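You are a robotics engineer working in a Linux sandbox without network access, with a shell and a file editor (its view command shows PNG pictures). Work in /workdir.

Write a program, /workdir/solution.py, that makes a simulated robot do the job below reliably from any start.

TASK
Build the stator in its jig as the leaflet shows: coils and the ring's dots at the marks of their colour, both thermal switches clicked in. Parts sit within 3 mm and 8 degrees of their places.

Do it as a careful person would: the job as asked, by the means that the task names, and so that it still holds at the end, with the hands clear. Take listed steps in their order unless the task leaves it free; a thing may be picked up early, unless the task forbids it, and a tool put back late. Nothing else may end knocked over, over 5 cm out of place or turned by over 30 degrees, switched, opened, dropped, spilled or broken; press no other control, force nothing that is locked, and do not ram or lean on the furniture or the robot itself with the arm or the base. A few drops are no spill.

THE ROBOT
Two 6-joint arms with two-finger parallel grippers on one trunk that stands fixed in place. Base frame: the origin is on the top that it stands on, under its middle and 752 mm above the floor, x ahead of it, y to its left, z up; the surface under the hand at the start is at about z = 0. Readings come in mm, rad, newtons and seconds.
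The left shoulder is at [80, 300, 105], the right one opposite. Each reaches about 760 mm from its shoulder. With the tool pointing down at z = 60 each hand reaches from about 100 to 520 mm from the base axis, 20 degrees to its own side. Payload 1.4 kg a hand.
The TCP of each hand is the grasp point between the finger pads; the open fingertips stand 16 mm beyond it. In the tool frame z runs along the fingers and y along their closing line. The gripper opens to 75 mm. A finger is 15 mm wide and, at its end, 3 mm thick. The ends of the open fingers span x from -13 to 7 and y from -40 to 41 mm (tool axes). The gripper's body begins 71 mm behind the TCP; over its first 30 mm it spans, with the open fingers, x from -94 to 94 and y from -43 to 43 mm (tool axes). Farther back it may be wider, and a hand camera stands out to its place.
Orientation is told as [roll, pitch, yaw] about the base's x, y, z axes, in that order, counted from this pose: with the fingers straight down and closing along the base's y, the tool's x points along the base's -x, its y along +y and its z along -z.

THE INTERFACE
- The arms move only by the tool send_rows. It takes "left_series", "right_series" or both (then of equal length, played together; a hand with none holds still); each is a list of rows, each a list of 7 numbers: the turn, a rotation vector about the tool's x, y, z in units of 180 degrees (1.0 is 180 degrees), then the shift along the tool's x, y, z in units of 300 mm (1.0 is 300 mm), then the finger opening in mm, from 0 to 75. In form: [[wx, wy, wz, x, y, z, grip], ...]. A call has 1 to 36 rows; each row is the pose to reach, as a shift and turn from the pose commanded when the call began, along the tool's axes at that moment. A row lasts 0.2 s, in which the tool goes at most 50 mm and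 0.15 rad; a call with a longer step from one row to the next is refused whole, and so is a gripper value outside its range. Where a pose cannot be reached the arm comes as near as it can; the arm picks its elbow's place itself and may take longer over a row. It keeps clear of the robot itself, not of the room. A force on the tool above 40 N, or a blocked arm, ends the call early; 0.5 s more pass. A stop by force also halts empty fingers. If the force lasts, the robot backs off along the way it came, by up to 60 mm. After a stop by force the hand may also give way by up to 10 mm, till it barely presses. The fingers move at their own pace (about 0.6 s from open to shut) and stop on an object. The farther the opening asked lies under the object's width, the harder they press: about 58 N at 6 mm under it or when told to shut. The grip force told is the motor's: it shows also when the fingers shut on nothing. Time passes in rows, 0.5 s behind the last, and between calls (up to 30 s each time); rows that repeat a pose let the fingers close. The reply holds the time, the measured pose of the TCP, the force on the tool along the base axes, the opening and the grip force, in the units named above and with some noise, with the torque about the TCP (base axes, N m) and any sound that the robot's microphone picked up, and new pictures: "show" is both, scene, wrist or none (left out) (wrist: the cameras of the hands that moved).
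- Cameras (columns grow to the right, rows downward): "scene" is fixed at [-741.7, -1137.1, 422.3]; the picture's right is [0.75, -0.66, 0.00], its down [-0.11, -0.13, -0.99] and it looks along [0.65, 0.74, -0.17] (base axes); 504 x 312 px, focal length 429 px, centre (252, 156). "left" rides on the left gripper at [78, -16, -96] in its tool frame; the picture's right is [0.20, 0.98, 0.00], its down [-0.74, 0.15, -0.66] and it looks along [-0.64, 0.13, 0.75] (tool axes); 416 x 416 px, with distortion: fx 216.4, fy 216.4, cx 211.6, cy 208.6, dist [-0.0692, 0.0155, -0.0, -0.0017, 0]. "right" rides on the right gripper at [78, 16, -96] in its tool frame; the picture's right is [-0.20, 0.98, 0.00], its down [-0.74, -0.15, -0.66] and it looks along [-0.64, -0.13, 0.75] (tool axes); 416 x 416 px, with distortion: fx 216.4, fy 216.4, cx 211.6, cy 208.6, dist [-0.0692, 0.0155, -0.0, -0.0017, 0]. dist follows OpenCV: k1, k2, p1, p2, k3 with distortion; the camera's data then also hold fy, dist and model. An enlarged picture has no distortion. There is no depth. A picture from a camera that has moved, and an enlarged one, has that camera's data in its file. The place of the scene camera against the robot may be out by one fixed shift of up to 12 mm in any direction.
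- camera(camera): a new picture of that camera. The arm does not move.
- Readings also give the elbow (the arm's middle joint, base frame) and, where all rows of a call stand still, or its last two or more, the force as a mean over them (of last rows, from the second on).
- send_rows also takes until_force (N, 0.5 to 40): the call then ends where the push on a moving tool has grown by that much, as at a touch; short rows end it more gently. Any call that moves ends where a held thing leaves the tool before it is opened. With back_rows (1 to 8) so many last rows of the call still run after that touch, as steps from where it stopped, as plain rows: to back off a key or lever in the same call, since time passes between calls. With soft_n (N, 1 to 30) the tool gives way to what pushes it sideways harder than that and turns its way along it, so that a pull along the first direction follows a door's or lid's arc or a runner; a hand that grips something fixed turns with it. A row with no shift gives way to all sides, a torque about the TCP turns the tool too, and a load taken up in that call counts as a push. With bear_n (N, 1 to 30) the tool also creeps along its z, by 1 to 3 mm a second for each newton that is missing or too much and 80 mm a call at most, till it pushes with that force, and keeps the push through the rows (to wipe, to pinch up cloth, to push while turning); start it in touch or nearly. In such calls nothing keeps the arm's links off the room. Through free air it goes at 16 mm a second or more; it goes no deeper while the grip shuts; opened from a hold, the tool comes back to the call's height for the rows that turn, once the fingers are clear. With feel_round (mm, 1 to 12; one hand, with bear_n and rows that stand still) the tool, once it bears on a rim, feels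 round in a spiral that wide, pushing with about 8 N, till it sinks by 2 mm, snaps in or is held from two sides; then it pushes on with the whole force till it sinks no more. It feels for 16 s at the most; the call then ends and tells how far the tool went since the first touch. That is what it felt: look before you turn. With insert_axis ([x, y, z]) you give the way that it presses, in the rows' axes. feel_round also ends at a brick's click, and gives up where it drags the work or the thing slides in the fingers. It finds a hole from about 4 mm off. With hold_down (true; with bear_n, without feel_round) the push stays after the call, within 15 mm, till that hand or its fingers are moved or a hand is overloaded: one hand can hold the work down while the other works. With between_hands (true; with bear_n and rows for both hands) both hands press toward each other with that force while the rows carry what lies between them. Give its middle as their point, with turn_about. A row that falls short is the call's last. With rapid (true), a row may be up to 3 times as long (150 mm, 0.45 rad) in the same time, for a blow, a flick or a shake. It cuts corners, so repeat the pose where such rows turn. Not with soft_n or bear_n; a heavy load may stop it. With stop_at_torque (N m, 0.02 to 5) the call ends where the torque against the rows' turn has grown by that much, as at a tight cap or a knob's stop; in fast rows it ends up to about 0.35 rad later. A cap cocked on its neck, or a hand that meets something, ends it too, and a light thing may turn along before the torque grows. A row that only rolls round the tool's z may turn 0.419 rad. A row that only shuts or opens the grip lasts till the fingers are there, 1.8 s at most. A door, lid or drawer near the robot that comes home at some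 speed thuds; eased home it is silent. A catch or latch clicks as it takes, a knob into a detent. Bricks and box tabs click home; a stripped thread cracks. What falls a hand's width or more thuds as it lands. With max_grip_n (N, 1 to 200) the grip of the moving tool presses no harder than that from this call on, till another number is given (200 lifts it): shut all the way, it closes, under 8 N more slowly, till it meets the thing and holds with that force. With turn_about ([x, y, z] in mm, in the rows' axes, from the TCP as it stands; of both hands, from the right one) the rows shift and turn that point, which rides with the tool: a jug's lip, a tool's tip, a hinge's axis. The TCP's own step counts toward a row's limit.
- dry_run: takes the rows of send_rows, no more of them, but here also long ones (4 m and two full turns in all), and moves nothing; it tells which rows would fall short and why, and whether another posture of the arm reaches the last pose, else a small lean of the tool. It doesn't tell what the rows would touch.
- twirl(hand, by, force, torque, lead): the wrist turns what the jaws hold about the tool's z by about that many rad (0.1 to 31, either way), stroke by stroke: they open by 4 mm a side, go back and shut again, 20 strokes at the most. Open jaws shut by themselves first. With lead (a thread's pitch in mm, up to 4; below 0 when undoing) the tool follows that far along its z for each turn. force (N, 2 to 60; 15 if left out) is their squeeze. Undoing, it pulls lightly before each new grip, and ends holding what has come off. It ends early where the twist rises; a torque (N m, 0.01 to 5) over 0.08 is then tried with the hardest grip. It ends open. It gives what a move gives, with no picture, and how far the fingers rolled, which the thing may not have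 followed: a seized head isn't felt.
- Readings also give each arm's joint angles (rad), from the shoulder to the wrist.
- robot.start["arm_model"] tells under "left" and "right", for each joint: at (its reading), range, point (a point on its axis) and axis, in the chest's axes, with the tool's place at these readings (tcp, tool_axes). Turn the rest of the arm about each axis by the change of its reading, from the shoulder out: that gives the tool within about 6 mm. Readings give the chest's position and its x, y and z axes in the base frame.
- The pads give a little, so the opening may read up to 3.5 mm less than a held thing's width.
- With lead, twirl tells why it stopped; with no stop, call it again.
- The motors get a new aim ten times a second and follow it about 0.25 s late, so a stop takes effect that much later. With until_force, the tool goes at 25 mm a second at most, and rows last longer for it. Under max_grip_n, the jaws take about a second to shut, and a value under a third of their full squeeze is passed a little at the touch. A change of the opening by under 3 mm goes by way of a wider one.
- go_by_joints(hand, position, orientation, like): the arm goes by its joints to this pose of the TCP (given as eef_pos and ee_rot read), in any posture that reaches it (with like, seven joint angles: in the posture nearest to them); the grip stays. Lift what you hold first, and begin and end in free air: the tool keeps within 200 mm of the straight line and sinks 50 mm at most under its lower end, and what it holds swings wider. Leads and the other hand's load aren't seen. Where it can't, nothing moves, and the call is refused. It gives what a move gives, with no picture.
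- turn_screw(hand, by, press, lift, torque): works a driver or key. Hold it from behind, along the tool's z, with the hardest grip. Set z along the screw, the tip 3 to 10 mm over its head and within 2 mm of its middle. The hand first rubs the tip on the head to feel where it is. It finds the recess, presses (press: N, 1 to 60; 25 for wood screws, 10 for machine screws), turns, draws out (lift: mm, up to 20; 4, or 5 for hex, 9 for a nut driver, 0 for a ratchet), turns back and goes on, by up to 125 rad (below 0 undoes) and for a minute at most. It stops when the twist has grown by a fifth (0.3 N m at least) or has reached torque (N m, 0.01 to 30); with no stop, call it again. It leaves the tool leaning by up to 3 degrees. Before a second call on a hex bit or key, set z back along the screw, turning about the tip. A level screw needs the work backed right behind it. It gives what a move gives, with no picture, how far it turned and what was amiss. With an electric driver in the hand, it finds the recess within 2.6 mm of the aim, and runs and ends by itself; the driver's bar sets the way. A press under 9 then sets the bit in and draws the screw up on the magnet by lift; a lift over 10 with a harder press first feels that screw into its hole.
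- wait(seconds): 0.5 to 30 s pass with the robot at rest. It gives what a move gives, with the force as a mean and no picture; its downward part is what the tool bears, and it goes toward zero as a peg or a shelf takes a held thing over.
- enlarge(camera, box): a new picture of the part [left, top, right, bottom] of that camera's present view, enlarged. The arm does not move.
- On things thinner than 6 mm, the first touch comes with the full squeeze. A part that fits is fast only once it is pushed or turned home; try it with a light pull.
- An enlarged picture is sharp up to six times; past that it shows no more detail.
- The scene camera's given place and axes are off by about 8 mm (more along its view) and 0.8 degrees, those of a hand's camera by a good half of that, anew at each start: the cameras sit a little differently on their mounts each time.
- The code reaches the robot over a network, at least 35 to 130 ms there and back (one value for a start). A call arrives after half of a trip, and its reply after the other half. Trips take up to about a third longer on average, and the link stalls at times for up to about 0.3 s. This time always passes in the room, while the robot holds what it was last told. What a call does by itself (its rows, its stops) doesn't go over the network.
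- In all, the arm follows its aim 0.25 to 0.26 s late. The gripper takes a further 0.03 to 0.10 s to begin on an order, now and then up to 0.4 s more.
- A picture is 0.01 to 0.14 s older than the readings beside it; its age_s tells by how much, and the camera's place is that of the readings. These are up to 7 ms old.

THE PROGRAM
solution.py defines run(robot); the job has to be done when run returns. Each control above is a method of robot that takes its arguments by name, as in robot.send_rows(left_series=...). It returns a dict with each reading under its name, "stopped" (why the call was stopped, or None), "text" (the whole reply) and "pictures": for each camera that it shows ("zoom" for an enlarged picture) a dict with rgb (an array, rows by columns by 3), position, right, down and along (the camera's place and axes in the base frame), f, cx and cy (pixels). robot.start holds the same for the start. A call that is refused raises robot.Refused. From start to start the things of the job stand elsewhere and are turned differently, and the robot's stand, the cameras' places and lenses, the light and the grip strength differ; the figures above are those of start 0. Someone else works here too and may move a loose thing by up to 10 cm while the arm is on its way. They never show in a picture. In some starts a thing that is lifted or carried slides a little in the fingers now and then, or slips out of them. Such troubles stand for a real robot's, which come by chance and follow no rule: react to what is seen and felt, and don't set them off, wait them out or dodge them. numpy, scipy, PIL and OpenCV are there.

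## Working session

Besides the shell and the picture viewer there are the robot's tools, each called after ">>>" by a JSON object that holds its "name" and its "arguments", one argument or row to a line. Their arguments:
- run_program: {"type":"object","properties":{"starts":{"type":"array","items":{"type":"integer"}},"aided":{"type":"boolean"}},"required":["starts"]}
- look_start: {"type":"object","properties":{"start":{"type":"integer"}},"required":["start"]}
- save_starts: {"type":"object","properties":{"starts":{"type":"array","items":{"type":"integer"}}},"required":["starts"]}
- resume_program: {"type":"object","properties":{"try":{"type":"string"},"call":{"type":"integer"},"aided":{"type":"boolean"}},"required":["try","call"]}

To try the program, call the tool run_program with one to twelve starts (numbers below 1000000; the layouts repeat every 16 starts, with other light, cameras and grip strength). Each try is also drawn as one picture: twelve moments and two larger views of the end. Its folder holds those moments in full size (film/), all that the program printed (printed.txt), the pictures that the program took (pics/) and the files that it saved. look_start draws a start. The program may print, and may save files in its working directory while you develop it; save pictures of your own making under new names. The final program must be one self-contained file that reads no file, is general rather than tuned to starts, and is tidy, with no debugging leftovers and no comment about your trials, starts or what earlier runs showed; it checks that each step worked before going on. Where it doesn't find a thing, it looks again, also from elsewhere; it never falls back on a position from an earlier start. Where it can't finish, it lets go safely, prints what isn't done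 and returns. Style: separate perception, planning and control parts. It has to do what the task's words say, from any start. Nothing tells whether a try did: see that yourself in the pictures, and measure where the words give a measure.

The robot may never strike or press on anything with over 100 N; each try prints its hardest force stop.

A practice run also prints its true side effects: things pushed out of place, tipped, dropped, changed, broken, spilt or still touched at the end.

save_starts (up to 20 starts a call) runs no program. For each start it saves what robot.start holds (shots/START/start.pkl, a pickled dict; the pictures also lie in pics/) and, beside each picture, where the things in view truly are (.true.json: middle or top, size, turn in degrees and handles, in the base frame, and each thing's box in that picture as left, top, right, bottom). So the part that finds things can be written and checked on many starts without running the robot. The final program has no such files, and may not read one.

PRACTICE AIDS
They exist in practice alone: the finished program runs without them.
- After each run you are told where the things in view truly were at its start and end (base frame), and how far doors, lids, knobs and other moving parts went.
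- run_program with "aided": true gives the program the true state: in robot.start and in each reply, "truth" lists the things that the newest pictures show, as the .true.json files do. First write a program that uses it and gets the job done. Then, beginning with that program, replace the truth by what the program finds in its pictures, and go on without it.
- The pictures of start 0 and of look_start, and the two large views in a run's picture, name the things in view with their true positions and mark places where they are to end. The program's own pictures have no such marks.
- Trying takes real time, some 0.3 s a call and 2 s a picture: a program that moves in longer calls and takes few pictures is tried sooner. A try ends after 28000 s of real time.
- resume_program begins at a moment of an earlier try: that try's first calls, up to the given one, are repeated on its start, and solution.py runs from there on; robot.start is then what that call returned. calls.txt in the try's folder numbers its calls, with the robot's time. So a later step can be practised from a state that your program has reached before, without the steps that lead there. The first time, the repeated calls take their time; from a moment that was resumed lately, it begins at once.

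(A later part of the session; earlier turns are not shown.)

```bash
cd /workdir && cat src/c_arm.py src/d_perception.py
```

```text
# ======================================================================================
# Arm model: nominal kinematics, and the true arm as calibrated against the jig
# ======================================================================================

SIDES = {'left': 1.0, 'right': -1.0}
JOINT_LOW = np.array([-2.583, -1.535, 0.035, -1.535, 0.035, -2.059])
JOINT_HIGH = np.array([3.019, 2.059, 3.054, 1.535, 3.106, 2.059])
JOINT_REFERENCE = np.array([0, 0, 1, 1, 1, 0]) * np.pi / 2


def shoulder(side):
    return np.array([60, 300 * SIDES[side], 105.0])


def chain(side, joints):
    """Nominal tool pose, and a point on each joint's axis and its direction."""
    sign, y = SIDES[side], 300 * SIDES[side]
    points = np.array([[60, y, 64], [80, y, 105], [80, y, 369], [325, y, 429], [325, y, 355], [325, y, 319.7]])
    axes = np.array([-sign * Z, Y, Y, Y, sign * X, sign * Z])
    motion = np.eye(4)
    for k, angle in enumerate(joints - JOINT_REFERENCE):
        step = turn(axes[k], angle, points[k])
        points[k], axes[k] = apply(motion, points[k]), motion[:3, :3] @ axes[k]
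        motion = motion @ step
    return motion @ frame(DOWN, (281, y, 188.75)), points, axes


def forward(side, joints):
    return chain(side, joints)[0]


def backward(side, tool):
    """Nominal joint angles for a tool pose, or None beyond the reach."""
    sign = SIDES[side]
    wrist = apply(tool, (-44, 0, -166.25)) - shoulder(side)
    bearing = np.arctan2(wrist[1], wrist[0])
    local = spin(Z, -bearing) @ tool[:3, :3]
    sway, pitch = np.arcsin(np.clip(local[1, 2], -1, 1)), np.arctan2(-local[0, 2], -local[2, 2])
    across = (spin(Y, pitch) @ spin(X, sway)).T @ local[:, 0]
    out, up = np.hypot(wrist[0], wrist[1]) - 20 + 74 * np.sin(pitch), wrist[2] + 74 * np.cos(pitch)
    upper, fore, span = 264.0, np.hypot(245, 60), np.hypot(out, up)
    if span > upper + fore - 4:
        return None
    bend = np.arccos(np.clip((span ** 2 - upper ** 2 - fore ** 2) / (2 * upper * fore), -1, 1))
    lift = np.arctan2(out, up) - np.arctan2(fore * np.sin(bend), upper + fore * np.cos(bend))
    elbow = bend + np.arctan2(60, 245)
    return np.array([(-sign * bearing - JOINT_LOW[0]) % (2 * np.pi) + JOINT_LOW[0], lift, elbow,
                     pitch + np.pi - lift - elbow, np.pi / 2 + sign * sway, sign * np.arctan2(-across[1], -across[0])])


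def room(joints):
    """Distance to the nearest joint limit."""
    return -1.0 if joints is None else min((joints - JOINT_LOW).min(), (JOINT_HIGH - joints).min())


def self_gap(joints, opening):
    """How far hand and forearm, taken as balls, are from where the robot stops them short of its own body."""
    def from_rod(a, b):
        share = np.clip((centres - a) @ (b - a) / np.sum((b - a) ** 2), 0, 1)
        return np.linalg.norm(centres - a - share[:, None] * (b - a), axis=1) - radii

    tool, points, _ = chain('left', joints)  # the right arm is its mirror image
    balls = np.array([[0, opening / 2, -2, 25], [0, -opening / 2, -2, 25], [-6, 49, -62, 33], [-3, -50, -63, 30],
                      [83, -19, -120, 30], [-45, 0, -74, 77], [-54, 0, -180, 48]])
    centres = np.vstack([apply(tool, balls[:, :3]), np.linspace(points[3], points[2], 6)])
    radii = np.r_[balls[:, 3], np.full(6, 54)]
    from_base = np.maximum(abs(abs(centres - (60, 0, 0)) - (0, 300, 0)) - (23, 89, 58), 0)
    return min((np.linalg.norm(from_base, axis=1) - radii).min(), from_rod(points[1], points[2])[:len(balls)].min() - 31,
               from_rod(np.zeros(3), 40 * Z).min() - 46, from_rod(42 * X, 500 * Z - 162 * X).min() - 17,
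               from_rod(shoulder('right'), shoulder('right') + (-15, 5, 265)).min() - 40)


def gravity_torques(side, joints):
    tool, points, axes = chain(side, joints)
    centres = np.array([(points[1] + points[2]) / 2, (points[2] + points[3]) / 2, points[3], apply(tool, (-40, 0, -110))])
    weights = 9.81e-3 * np.array([1.47, 0.98, 0.8, 0.9]) * (np.array([1, 2, 3, 5]) >= np.arange(6)[:, None])
    moments = weights @ centres - weights.sum(1)[:, None] * points
    return (np.cross(moments, -Z) * axes).sum(1)


class ArmModel:
    """Where the camera and the fingers truly are at given joint readings.

    Five groups of six errors: base pose, joint zeros, sag per N m, play, and camera mount.
    """
    EXPECTED = np.r_[0, 0, 0, 0, -0.9 * DEG, np.zeros(7), np.array([0, .045, .07, .33, .85, 0, -.175, -.03, -.012, -.02, -.06, -.05]) * DEG,
                     np.zeros(6)]
    SPREAD = np.r_[3, 3, 3, .015, .015, 1e-4, np.full(6, 0.04),
                   np.array([1e-3, .02, .03, .12, .2, .03, .025, .02, .01, .01, .02, .02]) * DEG, 1, 1, 1.5, .005, .005, .005]

    def __init__(self, side, nominal_mount):
        self.side, self.nominal_mount = side, nominal_mount
        self.mount = nominal_mount  # the camera in the frame of the fingers
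        self.errors = self.EXPECTED.copy()

    def _base(self):
        pivot = shift(*shoulder(self.side))
        return pivot @ from_twist(self.errors[:6]) @ inverse(pivot)

    def _loads(self, joints, lead):
        return np.array([np.ones(6), gravity_torques(self.side, joints), np.tanh(400 * lead) * np.ones(6)])

    def _bend(self, joints, lead):
        return (self.errors[6:24].reshape(3, 6) * self._loads(joints, lead)).sum(0)

    def camera(self, joints, lead=0.0):
        """lead: how far the joints' commands lie ahead of their readings."""
        flange = self._base() @ forward(self.side, joints + self._bend(joints, lead))
        return flange @ self.mount @ from_twist(self.errors[24:])

    def tool(self, joints, lead=0.0):
        return self.camera(joints, lead) @ inverse(self.mount)

    def joints(self, tool):
        """Joint readings that put the fingers at a true pose, or None beyond the reach."""
        flange = tool @ self.mount @ inverse(self.mount @ from_twist(self.errors[24:]))
        joints = backward(self.side, inverse(self._base()) @ flange)
        return None if joints is None else joints - self._bend(joints, 0.0)

    def sensitivity(self, joints, lead, point):
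        """How a point that rides with the camera shifts and turns with each error."""
        base = self._base()
        _, points, axes = chain(self.side, joints + self._bend(joints, lead))
        points, axes = apply(base, points), axes @ base[:3, :3].T
        by_joint = np.c_[np.cross(axes, point - points), axes].T
        return np.hstack([lever(base @ shift(*shoulder(self.side)), point),
                          *(by_joint * load for load in self._loads(joints, lead)),
                          lever(self.camera(joints, lead), point)])


def calibrate(models, sightings, jig):
    """Fits both arms' errors and the jig's place to sightings of the jig; returns its pose.

    A sighting is (side, joints, lead, jig pose in the camera's frame, information of that pose).
    """
    size = len(ArmModel.EXPECTED)
    columns = {side: slice(3 + k * size, 3 + (k + 1) * size) for k, side in enumerate(models)}
    prior = certainty(1e3, 1e3, 10, *np.tile(ArmModel.SPREAD, len(models)))
    for _ in range(4):
        normal = prior.copy()
        pull = prior @ np.r_[0, 0, 0, np.concatenate([model.EXPECTED - model.errors for model in models.values()])]
        for side, joints, lead, in_camera, information in sightings:
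            seen = models[side].camera(joints, lead) @ in_camera
            misfit = to_twist(inverse(jig) @ seen)
            slope = np.zeros((6, len(pull)))
            slope[[0, 1, 5], [0, 1, 2]] = -1
            slope[:, columns[side]] = lever(jig, jig[:3, 3]).T @ models[side].sensitivity(joints, lead, seen[:3, 3])
            weight = np.linalg.inv(np.linalg.inv(information) + np.diag(np.square([.25, .25, .2, .0012, .0012, .001])))
            weight /= np.sqrt(1 + misfit @ weight @ misfit / 20)
            normal += slope.T @ weight @ slope
            pull -= slope.T @ weight @ misfit
        step = np.linalg.solve(normal, pull)
        jig = jig @ shift(step[0], step[1]) @ turn(Z, step[2])
        for side, model in models.items():
            model.errors += step[columns[side]]
    return jig


# ======================================================================================
# Perception
# ======================================================================================

class Picture:
    """A white-balanced picture with the true pose of its camera."""

    def __init__(self, data, pose, balance):
        self.rgb = data['rgb'].astype(np.float32) * np.float32(balance)
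        self.pose, self.eye = pose, pose[:3, 3]
        self.f, self.middle = data['f'], np.array([data['cx'], data['cy']]) - 0.5
        self.distortion = np.array(data.get('dist', np.zeros(5)), float)
        self.size = np.array(self.rgb.shape[1::-1])

    def project(self, points):
        """Pixels of world points; points behind or far beside the camera land far outside."""
        local = apply(inverse(self.pose), points)
        ahead = np.hypot(local[..., 0], local[..., 1]) < 1.7 * local[..., 2]
        x, y = (local[..., k] / np.where(ahead, local[..., 2], 1e9) for k in (0, 1))
        k1, k2, p1, p2, k3 = self.distortion
        r2 = x * x + y * y
        gain = 1 + r2 * (k1 + r2 * (k2 + r2 * k3))
        bent = np.stack([x * gain + 2 * p1 * x * y + p2 * (r2 + 2 * x * x),
                         y * gain + p1 * (r2 + 2 * y * y) + 2 * p2 * x * y], -1)
        return np.where(ahead[..., None], bent * self.f + self.middle, -1e4)

    def inside(self, pixels, margin=0.0):
        return ((pixels >= margin) & (pixels <= self.size - 1 - margin)).all(-1)

    def rays(self, pixels):
        flat = (np.asarray(pixels, float).reshape(-1, 1, 2) - self.middle) / self.f
        flat = cv2.undistortPointsIter(flat, np.eye(3), self.distortion, None, None, (3, 20, 1e-6))[:, 0]
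        return unit(np.c_[flat, np.ones(len(flat))]) @ self.pose[:3, :3].T

    def on_level(self, pixels, height):
        rays = self.rays(pixels)
        return self.eye + rays * ((height - self.eye[2]) / np.minimum(rays[:, 2:], -1e-3))

    def scale(self, point):
        """Pixels per mm at a point."""
        return self.f / max(20.0, (point - self.eye) @ self.pose[:3, 2])

    def sample(self, pixels):
        pixels = pixels.astype(np.float32)
        return cv2.remap(self.rgb, pixels[..., 0], pixels[..., 1], cv2.INTER_LINEAR, borderMode=cv2.BORDER_REPLICATE)


def camera_reading(data):
    left, _, right = np.linalg.svd(np.array([data['right'], data['down'], data['along']]).T)
    return frame(left @ right, data['position'])


def white_balance(pictures):
    """Channel gains that give the bench, which fills most of the upper part of a view, its usual colour."""
    pixels = np.vstack([data['rgb'][:170:4, ::4].reshape(-1, 3) for data in pictures]).astype(float)
    bench = np.median(pixels, axis=0)
    for _ in range(3):
        bench = np.median(pixels[abs(np.log((pixels + 5) / (bench + 5))).max(1) < 0.35], axis=0)
    return ALBEDO[0] / bench


def colour_masks(rgb):
    hue, saturation, value = cv2.split(cv2.cvtColor(rgb, cv2.COLOR_RGB2HSV))
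    vivid = (saturation > 0.52) & (value > 50)
    return {'red': vivid & ((hue < 8) | (hue > 335)), 'orange': vivid & (hue >= 8) & (hue < 30) & (value > 95),
            'yellow': vivid & (hue > 36) & (hue < 64) & (saturation > 0.6), 'blue': vivid & (hue > 214) & (hue < 250),
            'green': (saturation > 0.3) & (value > 45) & (hue > 125) & (hue < 178),
            'dark': (value < 72) & (saturation < 0.35) | (value < 140) & (saturation < 0.19),
            'white': (value > 150) & (saturation < 0.18), 'pale': (value > 115) & (saturation < 0.18),
            'bench': (value > 85) & (value < 215) & (saturation > 0.19) & (saturation < 0.4) & (hue > 20) & (hue < 60)}


def blobs(picture, mask, height, least, most, known=()):
    """Pixel and place of each patch of a mask whose area (mm^2) lies within the bounds.

    A patch is taken to lie at some height above the bench, or above the known thing that it shows on.
    """
    _, _, stats, centres = cv2.connectedComponentsWithStats(mask.astype(np.uint8))
    found = []
    for count, pixel in zip(stats[1:, cv2.CC_STAT_AREA], centres[1:]):
        if count >= 10:
            sight = picture.rays(pixel)[0]
            ground = max(0.0, picture.eye[2] + cast(known, picture.eye, sight[None])[0][0] * sight[2])
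            point = picture.on_level(pixel, max(height, min(ground + height / 2, 100)))[0]
            if sight[2] < -0.35 and least < count / picture.scale(point) ** 2 * (sight @ picture.pose[:3, 2]) < most:
                found.append((pixel, point))
    return found


# ---- Fitting a body's edges to a picture ----

def visible_edges(picture, scene, count):
    """Edge samples of the first bodies of a scene that show with contrast: point, pixel, normal, step in colour."""
    points, tangents = [], []
    for body, pose in scene[:count]:
        facing = np.einsum('nij,nj->ni', body.faces, body.points - apply(inverse(pose), picture.eye)).min(1) < 0
        points.append(apply(pose, body.points[facing]))
        tangents.append(body.tangents[facing] @ pose[:3, :3].T)
    points, tangents = np.vstack(points), np.vstack(tangents)
    shown = picture.inside(picture.project(points), 4)
    points, tangents = points[shown], tangents[shown]
    sights = unit(points - picture.eye)
    across = np.cross(sights, tangents)
    aside = unit(across) / picture.f
    reach, paints, normals, _ = cast(scene, picture.eye, np.vstack([sights, unit(sights + aside), unit(sights - aside)]))
    (_, one, other), (_, face, next_face) = np.split(paints, 3), np.split(normals, 3)
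    steps = ALBEDO[one] - ALBEDO[other]
    faint = np.linalg.norm(steps, axis=1) < 45  # which side is brighter then depends on the light
    steps[faint] = ALBEDO[one[faint]]
    keep = ((reach[:len(points)] > np.linalg.norm(points - picture.eye, axis=1) - 0.3) & (np.linalg.norm(across, axis=1) > 0.25)
            & ((one != other) | CREASED[one] & ((face * next_face).sum(1) < 0.5)))
    points, pixels = points[keep], picture.project(points[keep])
    along = picture.project(points + 0.1 * tangents[keep]) - pixels
    normals = unit(along[:, ::-1] * (1, -1))
    normals *= np.sign(((picture.project(points + 0.1 * across[keep]) - pixels) * normals).sum(1))[:, None]
    return points, pixels, normals, steps[keep], faint[keep]


def edge_profiles(picture, pixels, normals, steps, faint, span):
    """Offsets along the normals within a span of pixels; at each, the strength of the expected step in colour and its likeness."""
    offsets = np.arange(-np.ceil(2 * span) - 6, np.ceil(2 * span) + 7) / 2
    line = pixels[:, None] + normals[:, None] * offsets[:, None]
    profile = sum(picture.sample(line + side * normals[:, None, ::-1] * (1, -1)) for side in (-1, 0, 1)) / 3
    taps = np.arange(-4, 5)
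    kernel = taps * np.exp(-taps ** 2 / 5.0)
    slope = np.lib.stride_tricks.sliding_window_view(profile, 9, axis=1) @ (2 * kernel / abs(kernel).sum())
< truncated lines 285-403 >
...pose = shift(*(point + sight * (middle[2] - point[2]) / sight[2] - middle)) @ pose
        paints = cast([(body, pose @ own) for body, own in bodies], picture.eye, inner.reshape(-1, 3))[1]
        paints = paints.reshape(inner.shape[:2])
        merit = sum(cv2.matchTemplate(evidence[paint], np.float32(paints == paint), cv2.TM_CCORR) for paint in evidence)
        row, column = np.unravel_index(merit.argmax(), merit.shape)
        ray = rays[row + half, column + half]
        place = picture.eye + ray * (middle[2] - picture.eye[2]) / min(ray[2], -0.05)
        found.append((merit[row, column], shift(*(place - apply(pose, centre))) @ pose))
    return sorted(found, key=lambda entry: -entry[0])


def best_distinct(matches, count, angle=14 * DEG):
    """The first few poses of some matches that differ in their turn."""
    poses = []
    for _, pose in matches:
        if len(poses) < count and all(angle_between(pose, other) > angle for other in poses):
            poses.append(pose)
    return poses


def colour_agreement(picture, bodies, others):
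    """How well the bodies' paints show where they should (up to 1), and the share of them that is in sight."""
    corners = np.vstack([apply(pose, body.corners) for body, pose in bodies])
    centre = corners.mean(0)
    sight = unit(centre - picture.eye)
    right = unit(np.cross(picture.pose[:3, 1], sight))
    steps = np.linspace(-1, 1, 40) * np.linalg.norm(corners - centre, axis=1).max()
    grid = (centre + steps[None, :, None] * right + steps[:, None, None] * np.cross(sight, right)).reshape(-1, 3)
    rays, pixels = unit(grid - picture.eye), picture.project(grid)
    reach, paints, _, owners = cast(bodies, picture.eye, rays)
    beyond, behind, _, _ = cast(others, picture.eye, rays)
    shown = (owners >= 0) & picture.inside(pixels) & (reach <= beyond)
    if shown.sum() < 10:
        return 0.0, 0.0
    evidence = paint_evidence(tint(picture.sample(pixels[None, shown])[0]), paints[shown], behind[shown])
    ideal = paint_evidence(tint(ALBEDO[paints[shown]]), paints[shown], behind[shown])
    return evidence.sum() / max(ideal.sum(), 0.2 * shown.sum()), shown.sum() / np.sum(owners >= 0)


ON_THE_LEVEL, ANYHOW = certainty(10, 10, 2.5, .007, .007, .3), certainty(10, 10, 10, .25, .25, .25)


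def settle(pictures, bodies, pose, others, prior, spans=(3, 2, 1.2, 0.8, 0.6), least_shown=0.5):
    """Refines the pose of some bodies; returns it and how sure it is (0 to 1), by their edges and their colours."""
    origin = shift(*apply(pose, bodies[0][0].centre))
    movers = [(body, inverse(origin) @ pose @ own) for body, own in bodies]
    motion, _, share = fit_edges([(picture, origin, movers, picture.hand + others) for picture in pictures], prior, spans)
    pose = origin @ motion @ inverse(origin) @ pose
    placed = [(body, pose @ own) for body, own in bodies]
    agreement, shown = np.array([colour_agreement(picture, placed, picture.hand + others) for picture in pictures]).T
    return pose, share * np.clip(agreement @ shown / (shown.sum() + 1e-6) / 0.55, 0, 1) * min(1, shown.max() / least_shown)


def locate(picture, bodies, poses, point, span, others):
    """The pose, among some on the bench, in which bodies show near a point, and how sure that is."""
    matches = match_poses(picture, bodies, poses, point, span, picture.hand + others)
    return max((settle([picture], bodies, pose, others, ON_THE_LEVEL) for pose in best_distinct(matches, 4)), key=lambda entry: entry[1])


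def locate_anyhow(pictures, body, resting_poses, most_tilt, point, others):
    """The pose of a body that may lie or lean in any way near a point, from two pictures, and how sure that is."""
    def tumbled(picture):
        turns = Rotation.random(1200, random_state=0).as_matrix()
        poses = [frame(rotation, point - rotation @ body.centre) for rotation in turns if rotation[2, 2] >= np.cos(most_tilt)]
        for spread, count in ((9 * DEG, 12), (4 * DEG, 8)):
            poses = best_distinct(match_poses(picture, bodies, poses, point, 40, picture.hand + others), count, 2 * spread)
            poses += [pose @ turn(unit(error), np.linalg.norm(error), body.centre) for pose in poses for error in errors * spread]
        return poses

    def refined(pose, first, second):
        pose, sureness = settle([first], bodies, pose, others, ANYHOW)
        if sureness < 0.25:
            return pose, 0.0
        origin = shift(*apply(pose, body.centre))
        depths = np.c_[np.outer(np.arange(-25, 25, 0.7), unit(origin[:3, 3] - first.eye)), np.zeros((72, 3))]
        view = second, origin, [(body, inverse(origin) @ pose)], second.hand + others
        motion, _ = search_edges(view, depths, certainty(8, 8, 8, .03, .03, .03))
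        pose, sureness = settle(pictures, bodies, origin @ motion @ inverse(origin) @ pose, others, ANYHOW, (2, 1.2, 0.8, 0.6))
        return pose, sureness * (-3 < gap([(body, pose)], others, lowest([(body, pose)])) < 4)

    bodies, errors = [(body, np.eye(4))], np.random.default_rng(0).normal(size=(20, 3))
    pose, sureness = None, 0.0
    for poses_for in (lambda picture: resting_poses, tumbled):
        for first, second in itertools.permutations(pictures):
            matches = match_poses(first, bodies, poses_for(first), point, 40, first.hand + others)
            results = [refined(start, first, second) for start in best_distinct(matches, 5)]
            pose, sureness = max([(pose, sureness)] + results, key=lambda entry: entry[1])
        if sureness > 0.7:
            break
    if sureness:
        down = max((-rest[2, :3] for rest in resting_poses), key=lambda down: -pose[2, :3] @ down)
        if -pose[2, :3] @ down > np.cos(5 * DEG):
            level = pose @ shift(*body.centre) @ frame(tipped(down, -pose[2, :3])) @ shift(*-body.centre)
            pose, sureness = max((pose, sureness - 0.06), settle(pictures, bodies, level, others, ON_THE_LEVEL), key=lambda entry: entry[1])
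    return pose, sureness


def locate_over_seat(pictures, body, seat, most_lift, others):
    """The pose of a body that may sit in a seat or stand straight above it, and how sure that is."""
    lifts, results = twist_grid(0, 0, np.arange(-1, most_lift, 0.5), 0, 0, 0), []
    for picture in pictures:
        motion, _ = search_edges((picture, seat, [(body, np.eye(4))], picture.hand + others), lifts, certainty(1, 1, 3, .01, .01, .02))
        results.append(settle(pictures, [(body, np.eye(4))], seat @ motion, others, certainty(1, 1, 2, .01, .01, .02), (1, 0.6), 0.12))
    return max(results, key=lambda entry: entry[1])


# ---- The jig, the hand and the leaflet ----

def mark_hexagons(picture):
    """Poses and mark colours of what looks like the jig's ring of six marks, the fullest first."""
    masks = colour_masks(picture.rgb)
    spots = [(k, pixel, point) for k, colour in enumerate(COLOURS)
             for pixel, point in blobs(picture, masks[colour], PLATE_TOP, 50, 290)]
    marks = prism(circle(MARK_RADIUS, 6), 0, 0)[:6]
    found = {}
    for (first, _, a), (second, _, b) in itertools.permutations(spots, 2):
        if first == second or abs(apart(a, b) / MARK_RADIUS - 1) > 0.25:
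            continue
        centre = a + spin(Z, 60 * DEG) @ (b - a)
        colours = [(first + k * (second - first)) % 3 for k in range(6)]
        pairs = [(k, n) for k in range(6) for n, (colour, _, point) in enumerate(spots)
                 if colour == colours[k] and apart(point, centre + turned(a - centre, 60 * k)) < 16]
        if len({k for k, _ in pairs}) == len(pairs) >= 4:
            pose = shift(*centre) @ turn(Z, np.arctan2(*(a - centre)[1::-1]))
            found[frozenset(n for _, n in pairs)] = pairs, pose, tuple(COLOURS[colour] for colour in colours)
    for pairs, pose, colours in sorted(found.values(), key=lambda entry: -len(entry[0]))[:4]:
        local, pixels = marks[[k for k, _ in pairs]], np.array([spots[n][1] for _, n in pairs])
        for _ in range(5):
            now = picture.project(apply(pose, local))
            slope = np.stack([(picture.project(apply(pose @ from_twist(1e-3 * axis), local)) - now).ravel() / 1e-3
                              for axis in np.eye(6)], 1)
            step = np.linalg.solve(slope.T @ slope + certainty(30, 30, 10, .05, .05, .3), slope.T @ (pixels - now).ravel())
            pose = pose @ from_twist(step)
        if pose[2, 2] > np.cos(15 * DEG) and abs(pose[2, 3] - PLATE_TOP) < 45:
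            yield pose, colours


def find_jig(picture, expected=None):
    """(sureness, pose, mark colours, information) of the empty jig in a picture, or None.

    expected: its pose and mark colours as far as they are known.
    """
    results = []
    for pose, colours in mark_hexagons(picture):
        for k in range(6):
            marks, start = colours[k:] + colours[:k], pose @ turn(Z, 60 * k * DEG)
            if marks[0] == 'red' and (expected is None or marks == expected[1] and angle_between(start, expected[0]) < 30 * DEG):
                view = picture, start, [(jig_body(marks), np.eye(4))], picture.hand
                motion, information, share = fit_edges([view], certainty(10, 10, 10, .1, .1, .1), (3, 1.5, 0.7, 0.5))
                agreement, _ = colour_agreement(picture, [(jig_body(marks), start @ motion)], picture.hand)
                if share > 0.6:
                    results.append((share * agreement, start @ motion, marks, information))
    return max(results, key=lambda entry: entry[0], default=None)


def fit_mount(pictures, mount):
    """The camera's pose in the frame of the fingers, from pictures of them."""
    views = [(picture, picture.pose @ inverse(mount), hand_scene(np.eye(4), picture.opening), []) for picture in pictures]
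    motion, _, _ = fit_edges(views, certainty(5, 5, 5, .006, .006, .006), (10, 8, 6, 4, 3, 2, 1.2, 0.8, 0.8))
    return inverse(motion) @ mount


def find_leaflet(pictures):
    """The leaflet as a tent on the line where white meets the bench: (body, pose), or None."""
    feet = []
    for picture in pictures:
        masks = colour_masks(picture.rgb)
        white = cv2.morphologyEx(np.uint8(masks['white']), cv2.MORPH_OPEN, np.ones((5, 5)))
        rim = cv2.dilate(white, np.ones((3, 3))) > white
        rows, columns = np.nonzero(rim & (cv2.dilate(np.uint8(masks['bench']), np.ones((5, 5))) > 0))
        if len(rows):
            points = picture.on_level(np.c_[columns, rows], 0)
            nearer = picture.project(points - 12 * unit((points - picture.eye) * (1, 1, 0)))
            nearer = np.clip(nearer, 0, picture.size - 1).astype(int)
            points = points[masks['bench'][nearer[:, 1], nearer[:, 0]], :2]
            feet.append(np.unique((points / 3).round(), axis=0) * 3)
    feet = np.vstack(feet + [np.zeros((0, 2))])
    feet = feet[(np.hypot(*feet.T) > 330) & (np.hypot(*feet.T) < 850)]
    best = 40, None, None
    for angle in np.arange(-90, 90, 1.5) * DEG:
        out = feet @ (np.cos(angle), np.sin(angle))
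        counts = np.convolve(np.histogram(out, np.arange(340, 760, 4))[0], np.ones(3), 'same')
        if counts.max() > best[0]:
            best = counts.max(), angle, 342 + 4 * counts.argmax()
    if best[1] is None:
        return None
    pose = turn(Z, best[1]) @ shift(best[2])
    local = apply(inverse(pose), np.c_[feet, np.zeros(len(feet))])
    low, high = np.percentile(local[abs(local[:, 0]) < 6, 1], (1, 99))
    tent = [(x, y, z) for x, z in ((0, 0), (96, 268), (193, 0)) for y in (min(low, high - 425), max(high, low + 425))]
    return Body([(np.array(tent), 'white', 0)]), pose


# ---- Loose things ----

def dark_outlines(picture, hand):
    """Places where the yoke or the wedge rack may stand: ('yoke' or 'rack', point, heading)."""
    steps = np.arange(-520, 521, 5.0)
    grid = picture.eye * (1, 1, 0) + np.stack([*np.meshgrid(steps, steps), np.full((len(steps),) * 2, 15)], -1)
    pixels, rays = picture.project(grid), unit(grid - picture.eye)
    seen = picture.inside(pixels) & (rays[..., 2] < -0.42)
    seen[seen] = cast(hand, picture.eye, rays[seen])[3] < 0
    masks = colour_masks(picture.sample(pixels))
    x, y = np.meshgrid(steps[72:-72], steps[72:-72])

    def share(mask, region, unseen):
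        return cv2.filter2D(np.float32(np.where(seen, mask, unseen)), -1, np.float32(region / region.sum()),
                            borderType=cv2.BORDER_CONSTANT)

    radius = np.hypot(x, y)
    merits = [('yoke', 0.0, share(masks['dark'], abs(radius - 47) < 7, 0.4) - share(masks['dark'], abs(radius - 80) < 12, 0.2)
               - 0.3 * share(masks['dark'], radius < 18, 0.5))]
    for angle in np.arange(0, 180, 7.5) * DEG:
        across, along = abs(x * np.cos(angle) + y * np.sin(angle)), abs(y * np.cos(angle) - x * np.sin(angle))
        bar = (across < 18) & (along < 120)
        merits.append(('rack', angle, share(masks['dark'] | masks['white'], bar, 0.4)
                       - share(masks['dark'], (across < 60) & (along < 150) & ((across > 30) | (along > 130)), 0.2)
                       - np.maximum(share(masks['white'], bar, 0) - 0.35, 0) * 2))
    for kind in ('yoke', 'rack'):
        _, angle, merit = max((entry for entry in merits if entry[0] == kind), key=lambda entry: entry[2].max())
        if merit.max() > 0.5:
            yield kind, grid[np.unravel_index(merit.argmax(), merit.shape)], angle


def colour_patches(picture, known):
    """Places where a colour shows that the known things do not explain: (kind of part, point, no heading)."""
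    masks = colour_masks(picture.rgb)
    masks['green'] = cv2.morphologyEx(np.uint8(masks['green']), cv2.MORPH_CLOSE, np.ones((3, 3))) > 0
    coarse = np.stack(np.meshgrid(*(np.arange(0.5, size, 2) for size in picture.size)), -1)
    paints = cast(known, picture.eye, picture.rays(coarse))[1].reshape(coarse.shape[:2])
    signs = [('ring', 'green', ['green'], 14, 500, 6000), ('switch', 'orange', ['orange', 'copper', 'red', 'yellow', 'brass'], 12, 35, 450),
             ('wedge', 'pale', ['white', 'steel', 'finger'], 12, 60, 2200)]
    found = []
    for kind, mask, alike, *bounds in signs + [(colour, colour, [colour], 30, 90, 2000) for colour in COLOURS]:
        explained = cv2.dilate(np.uint8(np.isin(paints, [PAINT_NAMES.index(name) for name in alike])), np.ones((3, 3)))
        mask = masks[mask] & (cv2.resize(explained, tuple(picture.size), interpolation=cv2.INTER_NEAREST) == 0)
        found += [(kind, point, None) for _, point in blobs(picture, mask, *bounds, known)]
    return found


def is_vacant(picture, point, radius, others):
    """Whether nothing but bench shows round a point."""
    spots = point * (1, 1, 0) + np.vstack([prism(circle(share * radius, 24), 0, 0)[:24] for share in (0.2, 0.4, 0.6, 0.8, 1)])
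    pixels = picture.project(spots)
    shown = picture.inside(pixels) & (cast(others, picture.eye, unit(spots - picture.eye))[3] < 0)
    strange = (abs(tint(picture.sample(pixels[None])[0]) - tint(ALBEDO[0])) > (0.12, 0.12, 0.75)).any(1)
    return np.sum(strange & shown) <= 8 + 0.1 * shown.sum()
```

```bash
cd /workdir && sed -n 120,250p src/d_perception.py
```

```text
    """Offsets along the normals within a span of pixels; at each, the strength of the expected step in colour and its likeness."""
    offsets = np.arange(-np.ceil(2 * span) - 6, np.ceil(2 * span) + 7) / 2
    line = pixels[:, None] + normals[:, None] * offsets[:, None]
    profile = sum(picture.sample(line + side * normals[:, None, ::-1] * (1, -1)) for side in (-1, 0, 1)) / 3
    taps = np.arange(-4, 5)
    kernel = taps * np.exp(-taps ** 2 / 5.0)
    slope = np.lib.stride_tricks.sliding_window_view(profile, 9, axis=1) @ (2 * kernel / abs(kernel).sum())
    strength = np.einsum('nsc,nc->ns', slope, unit(steps))
    strength[faint] = abs(strength[faint])
    return offsets[4:-4], strength, strength / (np.linalg.norm(slope, axis=2) + 1e-6)


def seek_edges(picture, pixels, normals, steps, faint, span):
    """Offset along each normal, within a span of pixels, of the expected step in colour, and its strength."""
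    offsets, strength, likeness = edge_profiles(picture, pixels, normals, steps, faint, span)
    offsets, likeness = offsets[1:-1], likeness[:, 1:-1]
    before, here, after = strength[:, :-2], strength[:, 1:-1], strength[:, 2:]
    merit = ((here >= before) & (here > after) & (likeness > 0.5)) * here * likeness * np.exp(-0.75 * (offsets / span) ** 2)
    best = np.arange(len(pixels)), merit.argmax(1)
    finer = (before[best] - after[best]) / np.minimum(before[best] - 2 * here[best] + after[best], -1e-6)
    return offsets[best[1]] + np.clip(finer / 4, -0.5, 0.5), np.where(merit[best] > 0, here[best], 0)


def edge_slopes(picture, origin, points, pixels, normals):
    """How far each edge sample moves along its normal (pixels) with a twist in the axes of an origin."""
    slope = np.stack([((picture.project(points + 0.01 * axis) - pixels) * normals).sum(1) / 0.01 for axis in origin[:3, :3].T], 1)
    return np.c_[slope, np.cross(apply(inverse(origin), points), slope)]


def fit_edges(views, prior, spans):
    """Finds the small motion that lays bodies onto their edges in the pictures.

    A view is (picture, origin, moving bodies posed in that origin, other bodies). Each pass searches
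    one span (mm). Returns the motion in the origin's axes, its information and the share of edges met.
    """
    twist, information, share = np.zeros(6), prior, 0.0
    for span in spans:
        rows = []
        for picture, origin, movers, others in views:
            origin = origin @ from_twist(twist)
            scene = [(body, origin @ pose) for body, pose in movers] + others
            points, pixels, normals, steps, faint = visible_edges(picture, scene, len(movers))
            if len(points) < 8:
                continue
            scale = picture.scale(points.mean(0))
            width = max(1.5, span * scale)
            offset, strength = seek_edges(picture, pixels, normals, steps, faint, width)
            rows.append(np.c_[edge_slopes(picture, origin, points, pixels, normals), offset, strength,
                              np.where(faint, 0.3, 1), np.tile((width, np.hypot(0.3, 0.07 * scale)), (len(points), 1))])
        if not rows:
            return np.eye(4), prior, 0.0
        rows = np.vstack(rows)
        slopes, (offsets, strengths, worth, widths, slack) = rows[:, :6], rows[:, 6:].T
        trust = worth * np.minimum(strengths / 12, 1) / slack ** 2 * min(1.0, 80 * len(views) / worth.sum())
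        step = np.zeros(6)
        for divisor in (2, 3, 4, 5, 5):
            weights = trust / (1 + ((offsets - slopes @ step) * divisor / widths) ** 2) * np.minimum(1, 3 / widths)
            information = prior + (slopes.T * weights) @ slopes
            step = np.linalg.solve(information, (slopes.T * weights) @ offsets - prior @ twist)
        twist = to_twist(from_twist(twist) @ from_twist(step))
        share = np.average((strengths > 2.5) & (abs(offsets - slopes @ step) < 3 * slack), weights=worth)
    return from_twist(twist), information, share


def search_edges(view, twists, prior):
    """Like fit_edges for one view, but tries each of some twists first; returns the motion and the share."""
    picture, origin, movers, others = view
    points, pixels, normals, steps, faint = visible_edges(picture, [(body, origin @ pose) for body, pose in movers] + others, len(movers))
    if len(points) < 8:
        return np.eye(4), 0.0
    moves, scale = edge_slopes(picture, origin, points, pixels, normals) @ twists.T, picture.scale(points.mean(0))
    offsets, strength, likeness = edge_profiles(picture, pixels, normals, steps, faint, min(abs(moves).max(), 20 * scale) + 1)
    merit = np.float32(np.tanh(np.maximum(strength, 0) / 20) * likeness ** 2 * np.where(faint, 0.3, 1)[:, None])
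    merit = cv2.dilate(merit, np.ones((1, 2 * int(0.8 * scale) + 1)))
    merits = np.take_along_axis(merit, np.clip(2 * (moves - offsets[0]) + 0.5, 0, len(offsets) - 1).astype(int), 1).sum(0)
    results = []
    for _ in range(4):
        best = merits.argmax()
        start = from_twist(twists[best])
        motion, _, share = fit_edges([(picture, origin @ start, movers, others)], prior, (1.5, 1, 0.7, 0.6))
        results.append((start @ motion, share))
        merits[abs(moves - moves[:, [best]]).mean(0) < 0.7 * scale] = 0
    return max(results, key=lambda entry: entry[1] - 0.008 * np.sqrt(to_twist(entry[0]) @ prior @ to_twist(entry[0])))


def twist_grid(*ranges):
    return np.array(list(itertools.product(*map(np.atleast_1d, ranges))), float)


# ---- Matching a body's colours to a picture ----

def tint(rgb):
    """Red against green, blue against green, and brightness, each as a logarithm."""
    level = np.log(rgb + 20)
    return np.stack([level[..., 0] - level[..., 1], level[..., 2] - level[..., 1], level.mean(-1)], -1)


def paint_evidence(tints, paint, behind):
    """How much better a paint explains each pixel than the paint that would else show there, from -1 to 1."""
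    def likeness(k):
        return np.exp(-np.square((tints - tint(ALBEDO[k])) / STRAY[k]).sum(-1) / 8)
    return likeness(paint) - likeness(behind)


def match_poses(picture, bodies, poses, point, span, others):
    """Slides each pose of some bodies over the picture, up to a span (mm) round a point.

    Returns (merit, pose) pairs, the best first; the poses keep their height.
    """
    centre = np.mean([apply(pose, body.centre) for body, pose in bodies], axis=0)
    radius = max(np.linalg.norm(apply(pose, body.centre) - centre) + body.radius for body, pose in bodies)
    cell = min(radius / 20, 2.5)
    half, extra = int(radius / cell) + 2, int(span / cell) + 1
    sight = unit(point - picture.eye)
    right = unit(np.cross(picture.pose[:3, 1], sight))
    steps = np.arange(-half - extra, half + extra + 1) * cell
    grid = point + steps[None, :, None] * right + steps[:, None, None] * np.cross(sight, right)
    pixels, rays = picture.project(grid), unit(grid - picture.eye)
    reach, behind = (found.reshape(grid.shape[:2]) for found in cast(others, picture.eye, rays.reshape(-1, 3))[:2])
    free, tints = (reach > np.linalg.norm(point - picture.eye) - 10) & picture.inside(pixels), tint(picture.sample(pixels))
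    evidence = {paint: np.float32(paint_evidence(tints, paint, behind) - 0.1) * free
                for paint in {paint for body, _ in bodies for _, paint, *_ in body.solids}}
    inner, found = rays[extra:-extra, extra:-extra], []
    for pose in poses:
        middle = apply(pose, centre)
        pose = shift(*(point + sight * (middle[2] - point[2]) / sight[2] - middle)) @ pose
        paints = cast([(body, pose @ own) for body, own in bodies], picture.eye, inner.reshape(-1, 3))[1]
        paints = paints.reshape(inner.shape[:2])
        merit = sum(cv2.matchTemplate(evidence[paint], np.float32(paints == paint), cv2.TM_CCORR) for paint in evidence)
        row, column = np.unravel_index(merit.argmax(), merit.shape)
        ray = rays[row + half, column + half]
```

```bash
cd /workdir && sed -n 1,250p src/e_planning.py
```

```text
# ======================================================================================
# Planning
# ======================================================================================

WANTED = {'yoke': 1, 'red': 2, 'yellow': 2, 'blue': 2, 'wedge': 6, 'ring': 1, 'switch': 2}  # in the leaflet's order
JOINT_MARGIN = 0.035
PARKING_RADIUS = 185
REGRIP_COST = 2.0
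PAD = np.array([1.0, 0.0, FINGERTIP - 6])  # the point between the pads that a grip is built round


class Grip:
    """A pose of the tool in a part's frame, the part's width there, and how little it is liked."""

    def __init__(self, tool, width, cost, is_sideways):
        self.tool, self.width, self.cost, self.is_sideways = tool, width, cost, is_sideways


def top_grips(point, directions, width, cost=0.0):
    """Grips on a standing part; a direction (degrees) runs across the line along which the fingers close."""
    return [Grip(shift(*point) @ turn(Z, direction * DEG) @ turn(Y, -pitch * DEG) @ frame(DOWN) @ shift(*-PAD), width, cost, False)
            for direction in directions for pitch in (0, 10, -10, 20, -20, 30, -30, 40, -40, 50, 60)]


def side_grips(point, direction, width, depth, pitches):
    """Grips on a lying part, with the fingertips reaching so deep past its axis; pitches count from that axis."""
    grips = []
    for half, sign, pitch in itertools.product((0, 180), (1, -1), np.array(pitches) * DEG):
        back = 6 * np.sin(pitch) + 5.7 * abs(np.cos(pitch)) - depth
        pose = shift(*point) @ turn(Z, (direction + half) * DEG) @ shift(-sign * back) @ turn(Y, -sign * pitch)
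        grips.append(Grip(pose @ frame(DOWN) @ shift(*-PAD), width, 0.5, True))
    return grips


class Sort:
    """How one sort of part is handled.

    symmetry: in how many turns about its axis it looks the same.
    weight, push: in N; push is what seats it.
    rim: how far above its seat it meets the rim of its hole.
    toe, slack, lean: the point that goes in first, how far aside it is set down, and the tilt (degrees) that lowers it.
    rests: for each side that it can rest on, that side's direction and the cost of setting it down so.
    """

    def __init__(self, body, symmetry, weight, push, rim, grips, rests=(((0, 0, -1), 0),), toe=(0, 0, 0), slack=(0, 0), lean=(0, 0)):
        self.body, self.symmetry, self.weight, self.push, self.rim = body, symmetry, weight, push, rim
        self.toe, self.slack, self.lean = np.array(toe, float), np.array(slack, float), np.array(lean) * DEG
        self.all_grips, self.rests = grips, []
        for down, cost in rests:
            pose = frame(tipped(down, -Z)) @ shift(*-body.centre)
            self.rests.append((shift(z=-lowest([(body, pose)])) @ pose, cost))

    def grips(self):
        return [grip for grip in self.all_grips if gap(hand_bulk(grip.tool, grip.width + 1.5), [(self.body, np.eye(4))], 1) > -1]

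    def resting_poses(self, index, step):
        """Poses on the bench at the origin, on one of its sides, in turns that lie a step (degrees) apart."""
        period = 360 if index else 360 / self.symmetry
        return [turn(Z, angle * DEG) @ self.rests[index][0] for angle in np.arange(0, period, step)]

    def entry(self, mirror=(1, 1)):
        """The toe, and the pose from the seat in which the part is set on the rim."""
        toe = self.toe * (*mirror, 1)
        tilt = turn(X, -self.lean[1] * mirror[1], toe) @ turn(Y, self.lean[0] * mirror[0], toe)
        return toe, shift(*self.slack * mirror, self.rim) @ tilt


RIGHTING, LEVEL = (45, 50, 55, 60, 65, 70), (80, 90, 105, 120)  # pitches that can stand a part up, and others
SORTS = {
    'yoke': Sort(YOKE, 6, weight=6.5, push=4, rim=11,
                 grips=[grip for k in range(6) for side in (1, -1)
                        for grip in top_grips(turned(np.array([45.5, 8 * side, 20]), 60 * k), [60 * k - 90 * side], 11)]),
    'coil': Sort(COILS['red'], 1, weight=1.0, push=5, rim=28, toe=(17.4, 6.2, 9.4), slack=(-1.7, -0.8), lean=(0, 2),
                 grips=top_grips((0, 0, 56), (0, 180), 12) + top_grips((0, 0, 56), (90, 270), 18, 1)
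                 + side_grips((0, 0, 55.5), 0, 12, 6, RIGHTING + LEVEL) + side_grips((0, 0, 55.5), 90, 18, 2, RIGHTING + LEVEL)
                 + side_grips((4.2, 0, 25), 90, 26.4, 2, (60, 70) + LEVEL),
                 rests=(((0, 0, -1), 0), ((-1, 0, 0), 0), ((-.48, .877, 0), 0), ((-.48, -.877, 0), 0), ((1, 0, 0), 1))),
    'wedge': Sort(WEDGE, 2, weight=0.1, push=5, rim=58,
                  grips=[grip for x in (-8.5, 8.5) for grip in top_grips((x, 0, 55.5), (0, 180), 4.6)]
                  + side_grips((0, 0, 52), 90, 24.2, 1.7, RIGHTING + LEVEL) + side_grips((0, 0, 29), 90, 24.2, 1.7, (70, 90, 110))
                  + side_grips((0, 0, 52), 0, 4.6, 0, RIGHTING + LEVEL),
                  rests=(((0, 0, -1), 8), ((0, 1, 0), 0), ((1, 0, 0), 2))),
    'ring': Sort(ring_body(COLOURS * 2), 2, weight=0.6, push=5, rim=6,
                 grips=[grip for y in (-28, 28) for directions, width in (((0, 180), 14.8), ((90, 270), 22.8))
                        for grip in top_grips((0, y, 23.5), directions, width)]),
    'switch': Sort(SWITCH, 2, weight=0.1, push=20, rim=8, toe=(7.9, 3.95, 0), slack=(-2, -1.8), lean=(5, 7),
                   grips=top_grips((0, 0, 21), (0, 180), 7.9)
                   + [grip for direction, width, depth in ((90, 15.8, 3.2), (0, 7.9, 4))
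                      for z, pitches in ((19, RIGHTING + LEVEL), (4.5, (125, 130, 135)))
                      for grip in side_grips((0, 0, z), direction, width, depth, pitches)],
                   rests=(((0, 0, -1), 0), ((0, 1, 0), 0), ((1, 0, 0), 0), ((0, 0, 1), np.inf)))}


def sort_of(kind):
    return SORTS['coil' if kind in COLOURS else kind]


class Part:
    """A loose thing, or one that is seated in the jig."""

    def __init__(self, kind, body, pose):
        self.kind, self.sort, self.body, self.pose = kind, sort_of(kind), body, pose
        self.seated = self.confirmed = self.clicked = False
        self.tolls = {}  # added costs of the ways of holding it that have failed

    @property
    def centre(self):
        return apply(self.pose, self.body.centre)

    @property
    def twins(self):
        """Its pose, and for a lying wedge also that with the other end as its top."""
        is_reversible = self.kind == 'wedge' and self.pose[2, 2] < 0.7
        return [self.pose] + [self.pose @ turn(Y, np.pi, self.body.centre)] * int(is_reversible)


class Load:
    """A part in the fingers; slip is how it has moved from the planned grip, as a twist about the pads."""

    def __init__(self, part, grip, slip):
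        self.part, self.grip, self.slip = part, grip, slip

    @property
    def pose(self):
        return shift(*PAD) @ from_twist(self.slip) @ shift(*-PAD) @ inverse(self.grip.tool)


class Bench:
    """What is known to stand on the bench."""

    def __init__(self):
        self.jig = self.marks = self.rack = self.leaflet = None
        self.parts = []
        self.losses = []  # (kind, point) of the parts that have gone astray
        self.clutter = []  # (body, pose) of things that are no parts

    def fixed(self):
        jig = None if self.jig is None else (jig_body(self.marks), self.jig)
        return [entry for entry in (jig, self.rack) if entry] + self.clutter

    def low_things(self, *without):
        return self.fixed() + [(part.body, part.pose) for part in self.parts if part not in without]

    def parking(self, side):
        """The bearing at which an idle arm waits: ahead, and turned away from the jig."""
        toward = -90 * DEG if self.jig is None else SIDES[side] * bearing_to(side, self.jig[:3, 3])
        return SIDES[side] * np.clip(toward + 65 * DEG, 12 * DEG, 45 * DEG)

    def tall_things(self, side):
        """What an arm has to pass round: the mast, the other arm and the leaflet."""
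        other = 'left' if side == 'right' else 'right'
        parked = shift(*shoulder(other)[:2]) @ turn(Z, self.parking(other))
        return [(MAST, np.eye(4)), (PARKED_ARM, parked)] + [self.leaflet] * bool(self.leaflet)

    def ceiling(self, *without):
        """The height above which hand and load pass over all but the tall things."""
        return max([66.0] + [highest([entry]) for entry in self.low_things(*without)]) + 12

    def is_over_jig(self, point):
        return apart(point, self.jig[:3, 3]) < 110

    def strike_off(self, part):
        """Forgets a part that is no longer where it was believed to be."""
        self.parts.remove(part)
        self.losses.append((part.kind, part.centre))

    def missing(self):
        return {kind for kind, count in WANTED.items() if sum(part.kind == kind for part in self.parts) < count}

    def loose(self, kind):
        return [part for part in self.parts if part.kind == kind and not part.seated]

    def seated(self, kind):
        return [part for part in self.parts if part.kind == kind and part.seated]

    def guide(self, kind):
        """The seated part that gives a kind of part its place."""
        return None if kind == 'yoke' else next(iter(self.seated('ring' if kind == 'switch' else 'yoke')), None)

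    def seats(self, kind):
        """The free places of a kind of part, with the turns in which it fits."""
        if kind == 'yoke':
            return [self.jig @ shift(z=9) @ turn(Z, 60 * k * DEG) for k in range(6)]
        if self.guide(kind) is None:
            return []
        guide, halves = self.guide(kind).pose, (np.eye(4), turn(Z, np.pi))
        foot = guide @ shift(z=-9) @ turn(Z, -round(heading(inverse(self.jig) @ guide) / (60 * DEG)) * 60 * DEG)
        slots = [foot @ turn(Z, 60 * k * DEG) for k in range(6)]
        if kind in COLOURS:
            seats = [slot @ shift(28) for slot, colour in zip(slots, self.marks) if colour == kind]
        elif kind == 'wedge':
            seats = [slot @ turn(Z, 30 * DEG) @ shift(31.5) @ half for slot in slots for half in halves]
        elif kind == 'ring':
            seats = [foot @ shift(z=52) @ half for half in halves]
        else:
            seats = [guide @ end @ shift(0, 28, 16) @ half for end in halves for half in halves]
        return [seat for seat in seats if all(apart(seat[:3, 3], part.pose[:3, 3]) > 10 for part in self.seated(kind))]


# ---- Postures and routes ----

def reach(model, tool, lean=0.0, about=np.zeros(3), margin=JOINT_MARGIN):
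    """Joints for a tool pose, leaning outward about a point of the tool if need be; None if there are none."""
    across = np.cross(unit((tool[:3, 3] - shoulder(model.side)) * (1, 1, 0)), Z)
    for angle in np.arange(0, lean + 1e-6, 2 * DEG):
        joints = model.joints(turn(across, angle, apply(tool, about)) @ tool)
        if room(joints) > margin:
            return joints
    return None


def drawn_back(tool, distance):
    """The tool moved as nearly upward as it can go with a part between its open fingers."""
    return shift(*distance * unit(Z - tool[2, 1] * tool[:3, 1])) @ tool


def bearing_to(side, point):
    return np.arctan2(*(point - shoulder(side))[1::-1])


def looking_at(model, point, distance, bearing, slope, roll=0.0, rise=0.36):
    """The tool pose whose camera sees a point in the clear upper part of its picture."""
    rotation = spin(Z, bearing) @ spin(Y, -slope) @ spin(Z, roll) @ DOWN
    camera = frame(rotation) @ model.mount
    return frame(rotation, point - apply(camera, distance * unit(np.array([0, -rise, 1]))))


def is_roomy(model, bench, joints, margin=8.0):
    """Whether the open hand stands above the low things and clear of the tall ones and of the robot."""
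    if room(joints) < JOINT_MARGIN or self_gap(joints, 75) < 12:
        return False
    hand = hand_bulk(model.tool(joints), 75)
    return lowest(hand) > bench.ceiling() + margin - 12 and gap(hand, bench.tall_things(model.side), margin + 10) >= margin + 10


def overlook(model, bearing, radius, roll=0.0):
    """Joints from which the camera looks over the bench."""
    position = shoulder(model.side) * (1, 1, 0) + spin(Z, bearing) @ (radius, 0, 150)
    return reach(model, frame(spin(Z, bearing + roll) @ DOWN, position), 30 * DEG)


def viewpoints(model, bench, point, distance, offsets=(0, 0.8, -0.8, 1.6, -1.6)):
    """Joints from which the camera sees a point from above, each from another side."""
    for offset in offsets:
        for rise, slope, share in itertools.product((0.36, 0.7, 0.1), (0, 0.2, 0.4, 0.6, 0.8), (1, 0.8, 1.25)):
            tool = looking_at(model, point, share * distance, bearing_to(model.side, point) + offset, slope, rise=rise)
            joints = model.joints(tool)
            if is_roomy(model, bench, joints):
                yield joints
```

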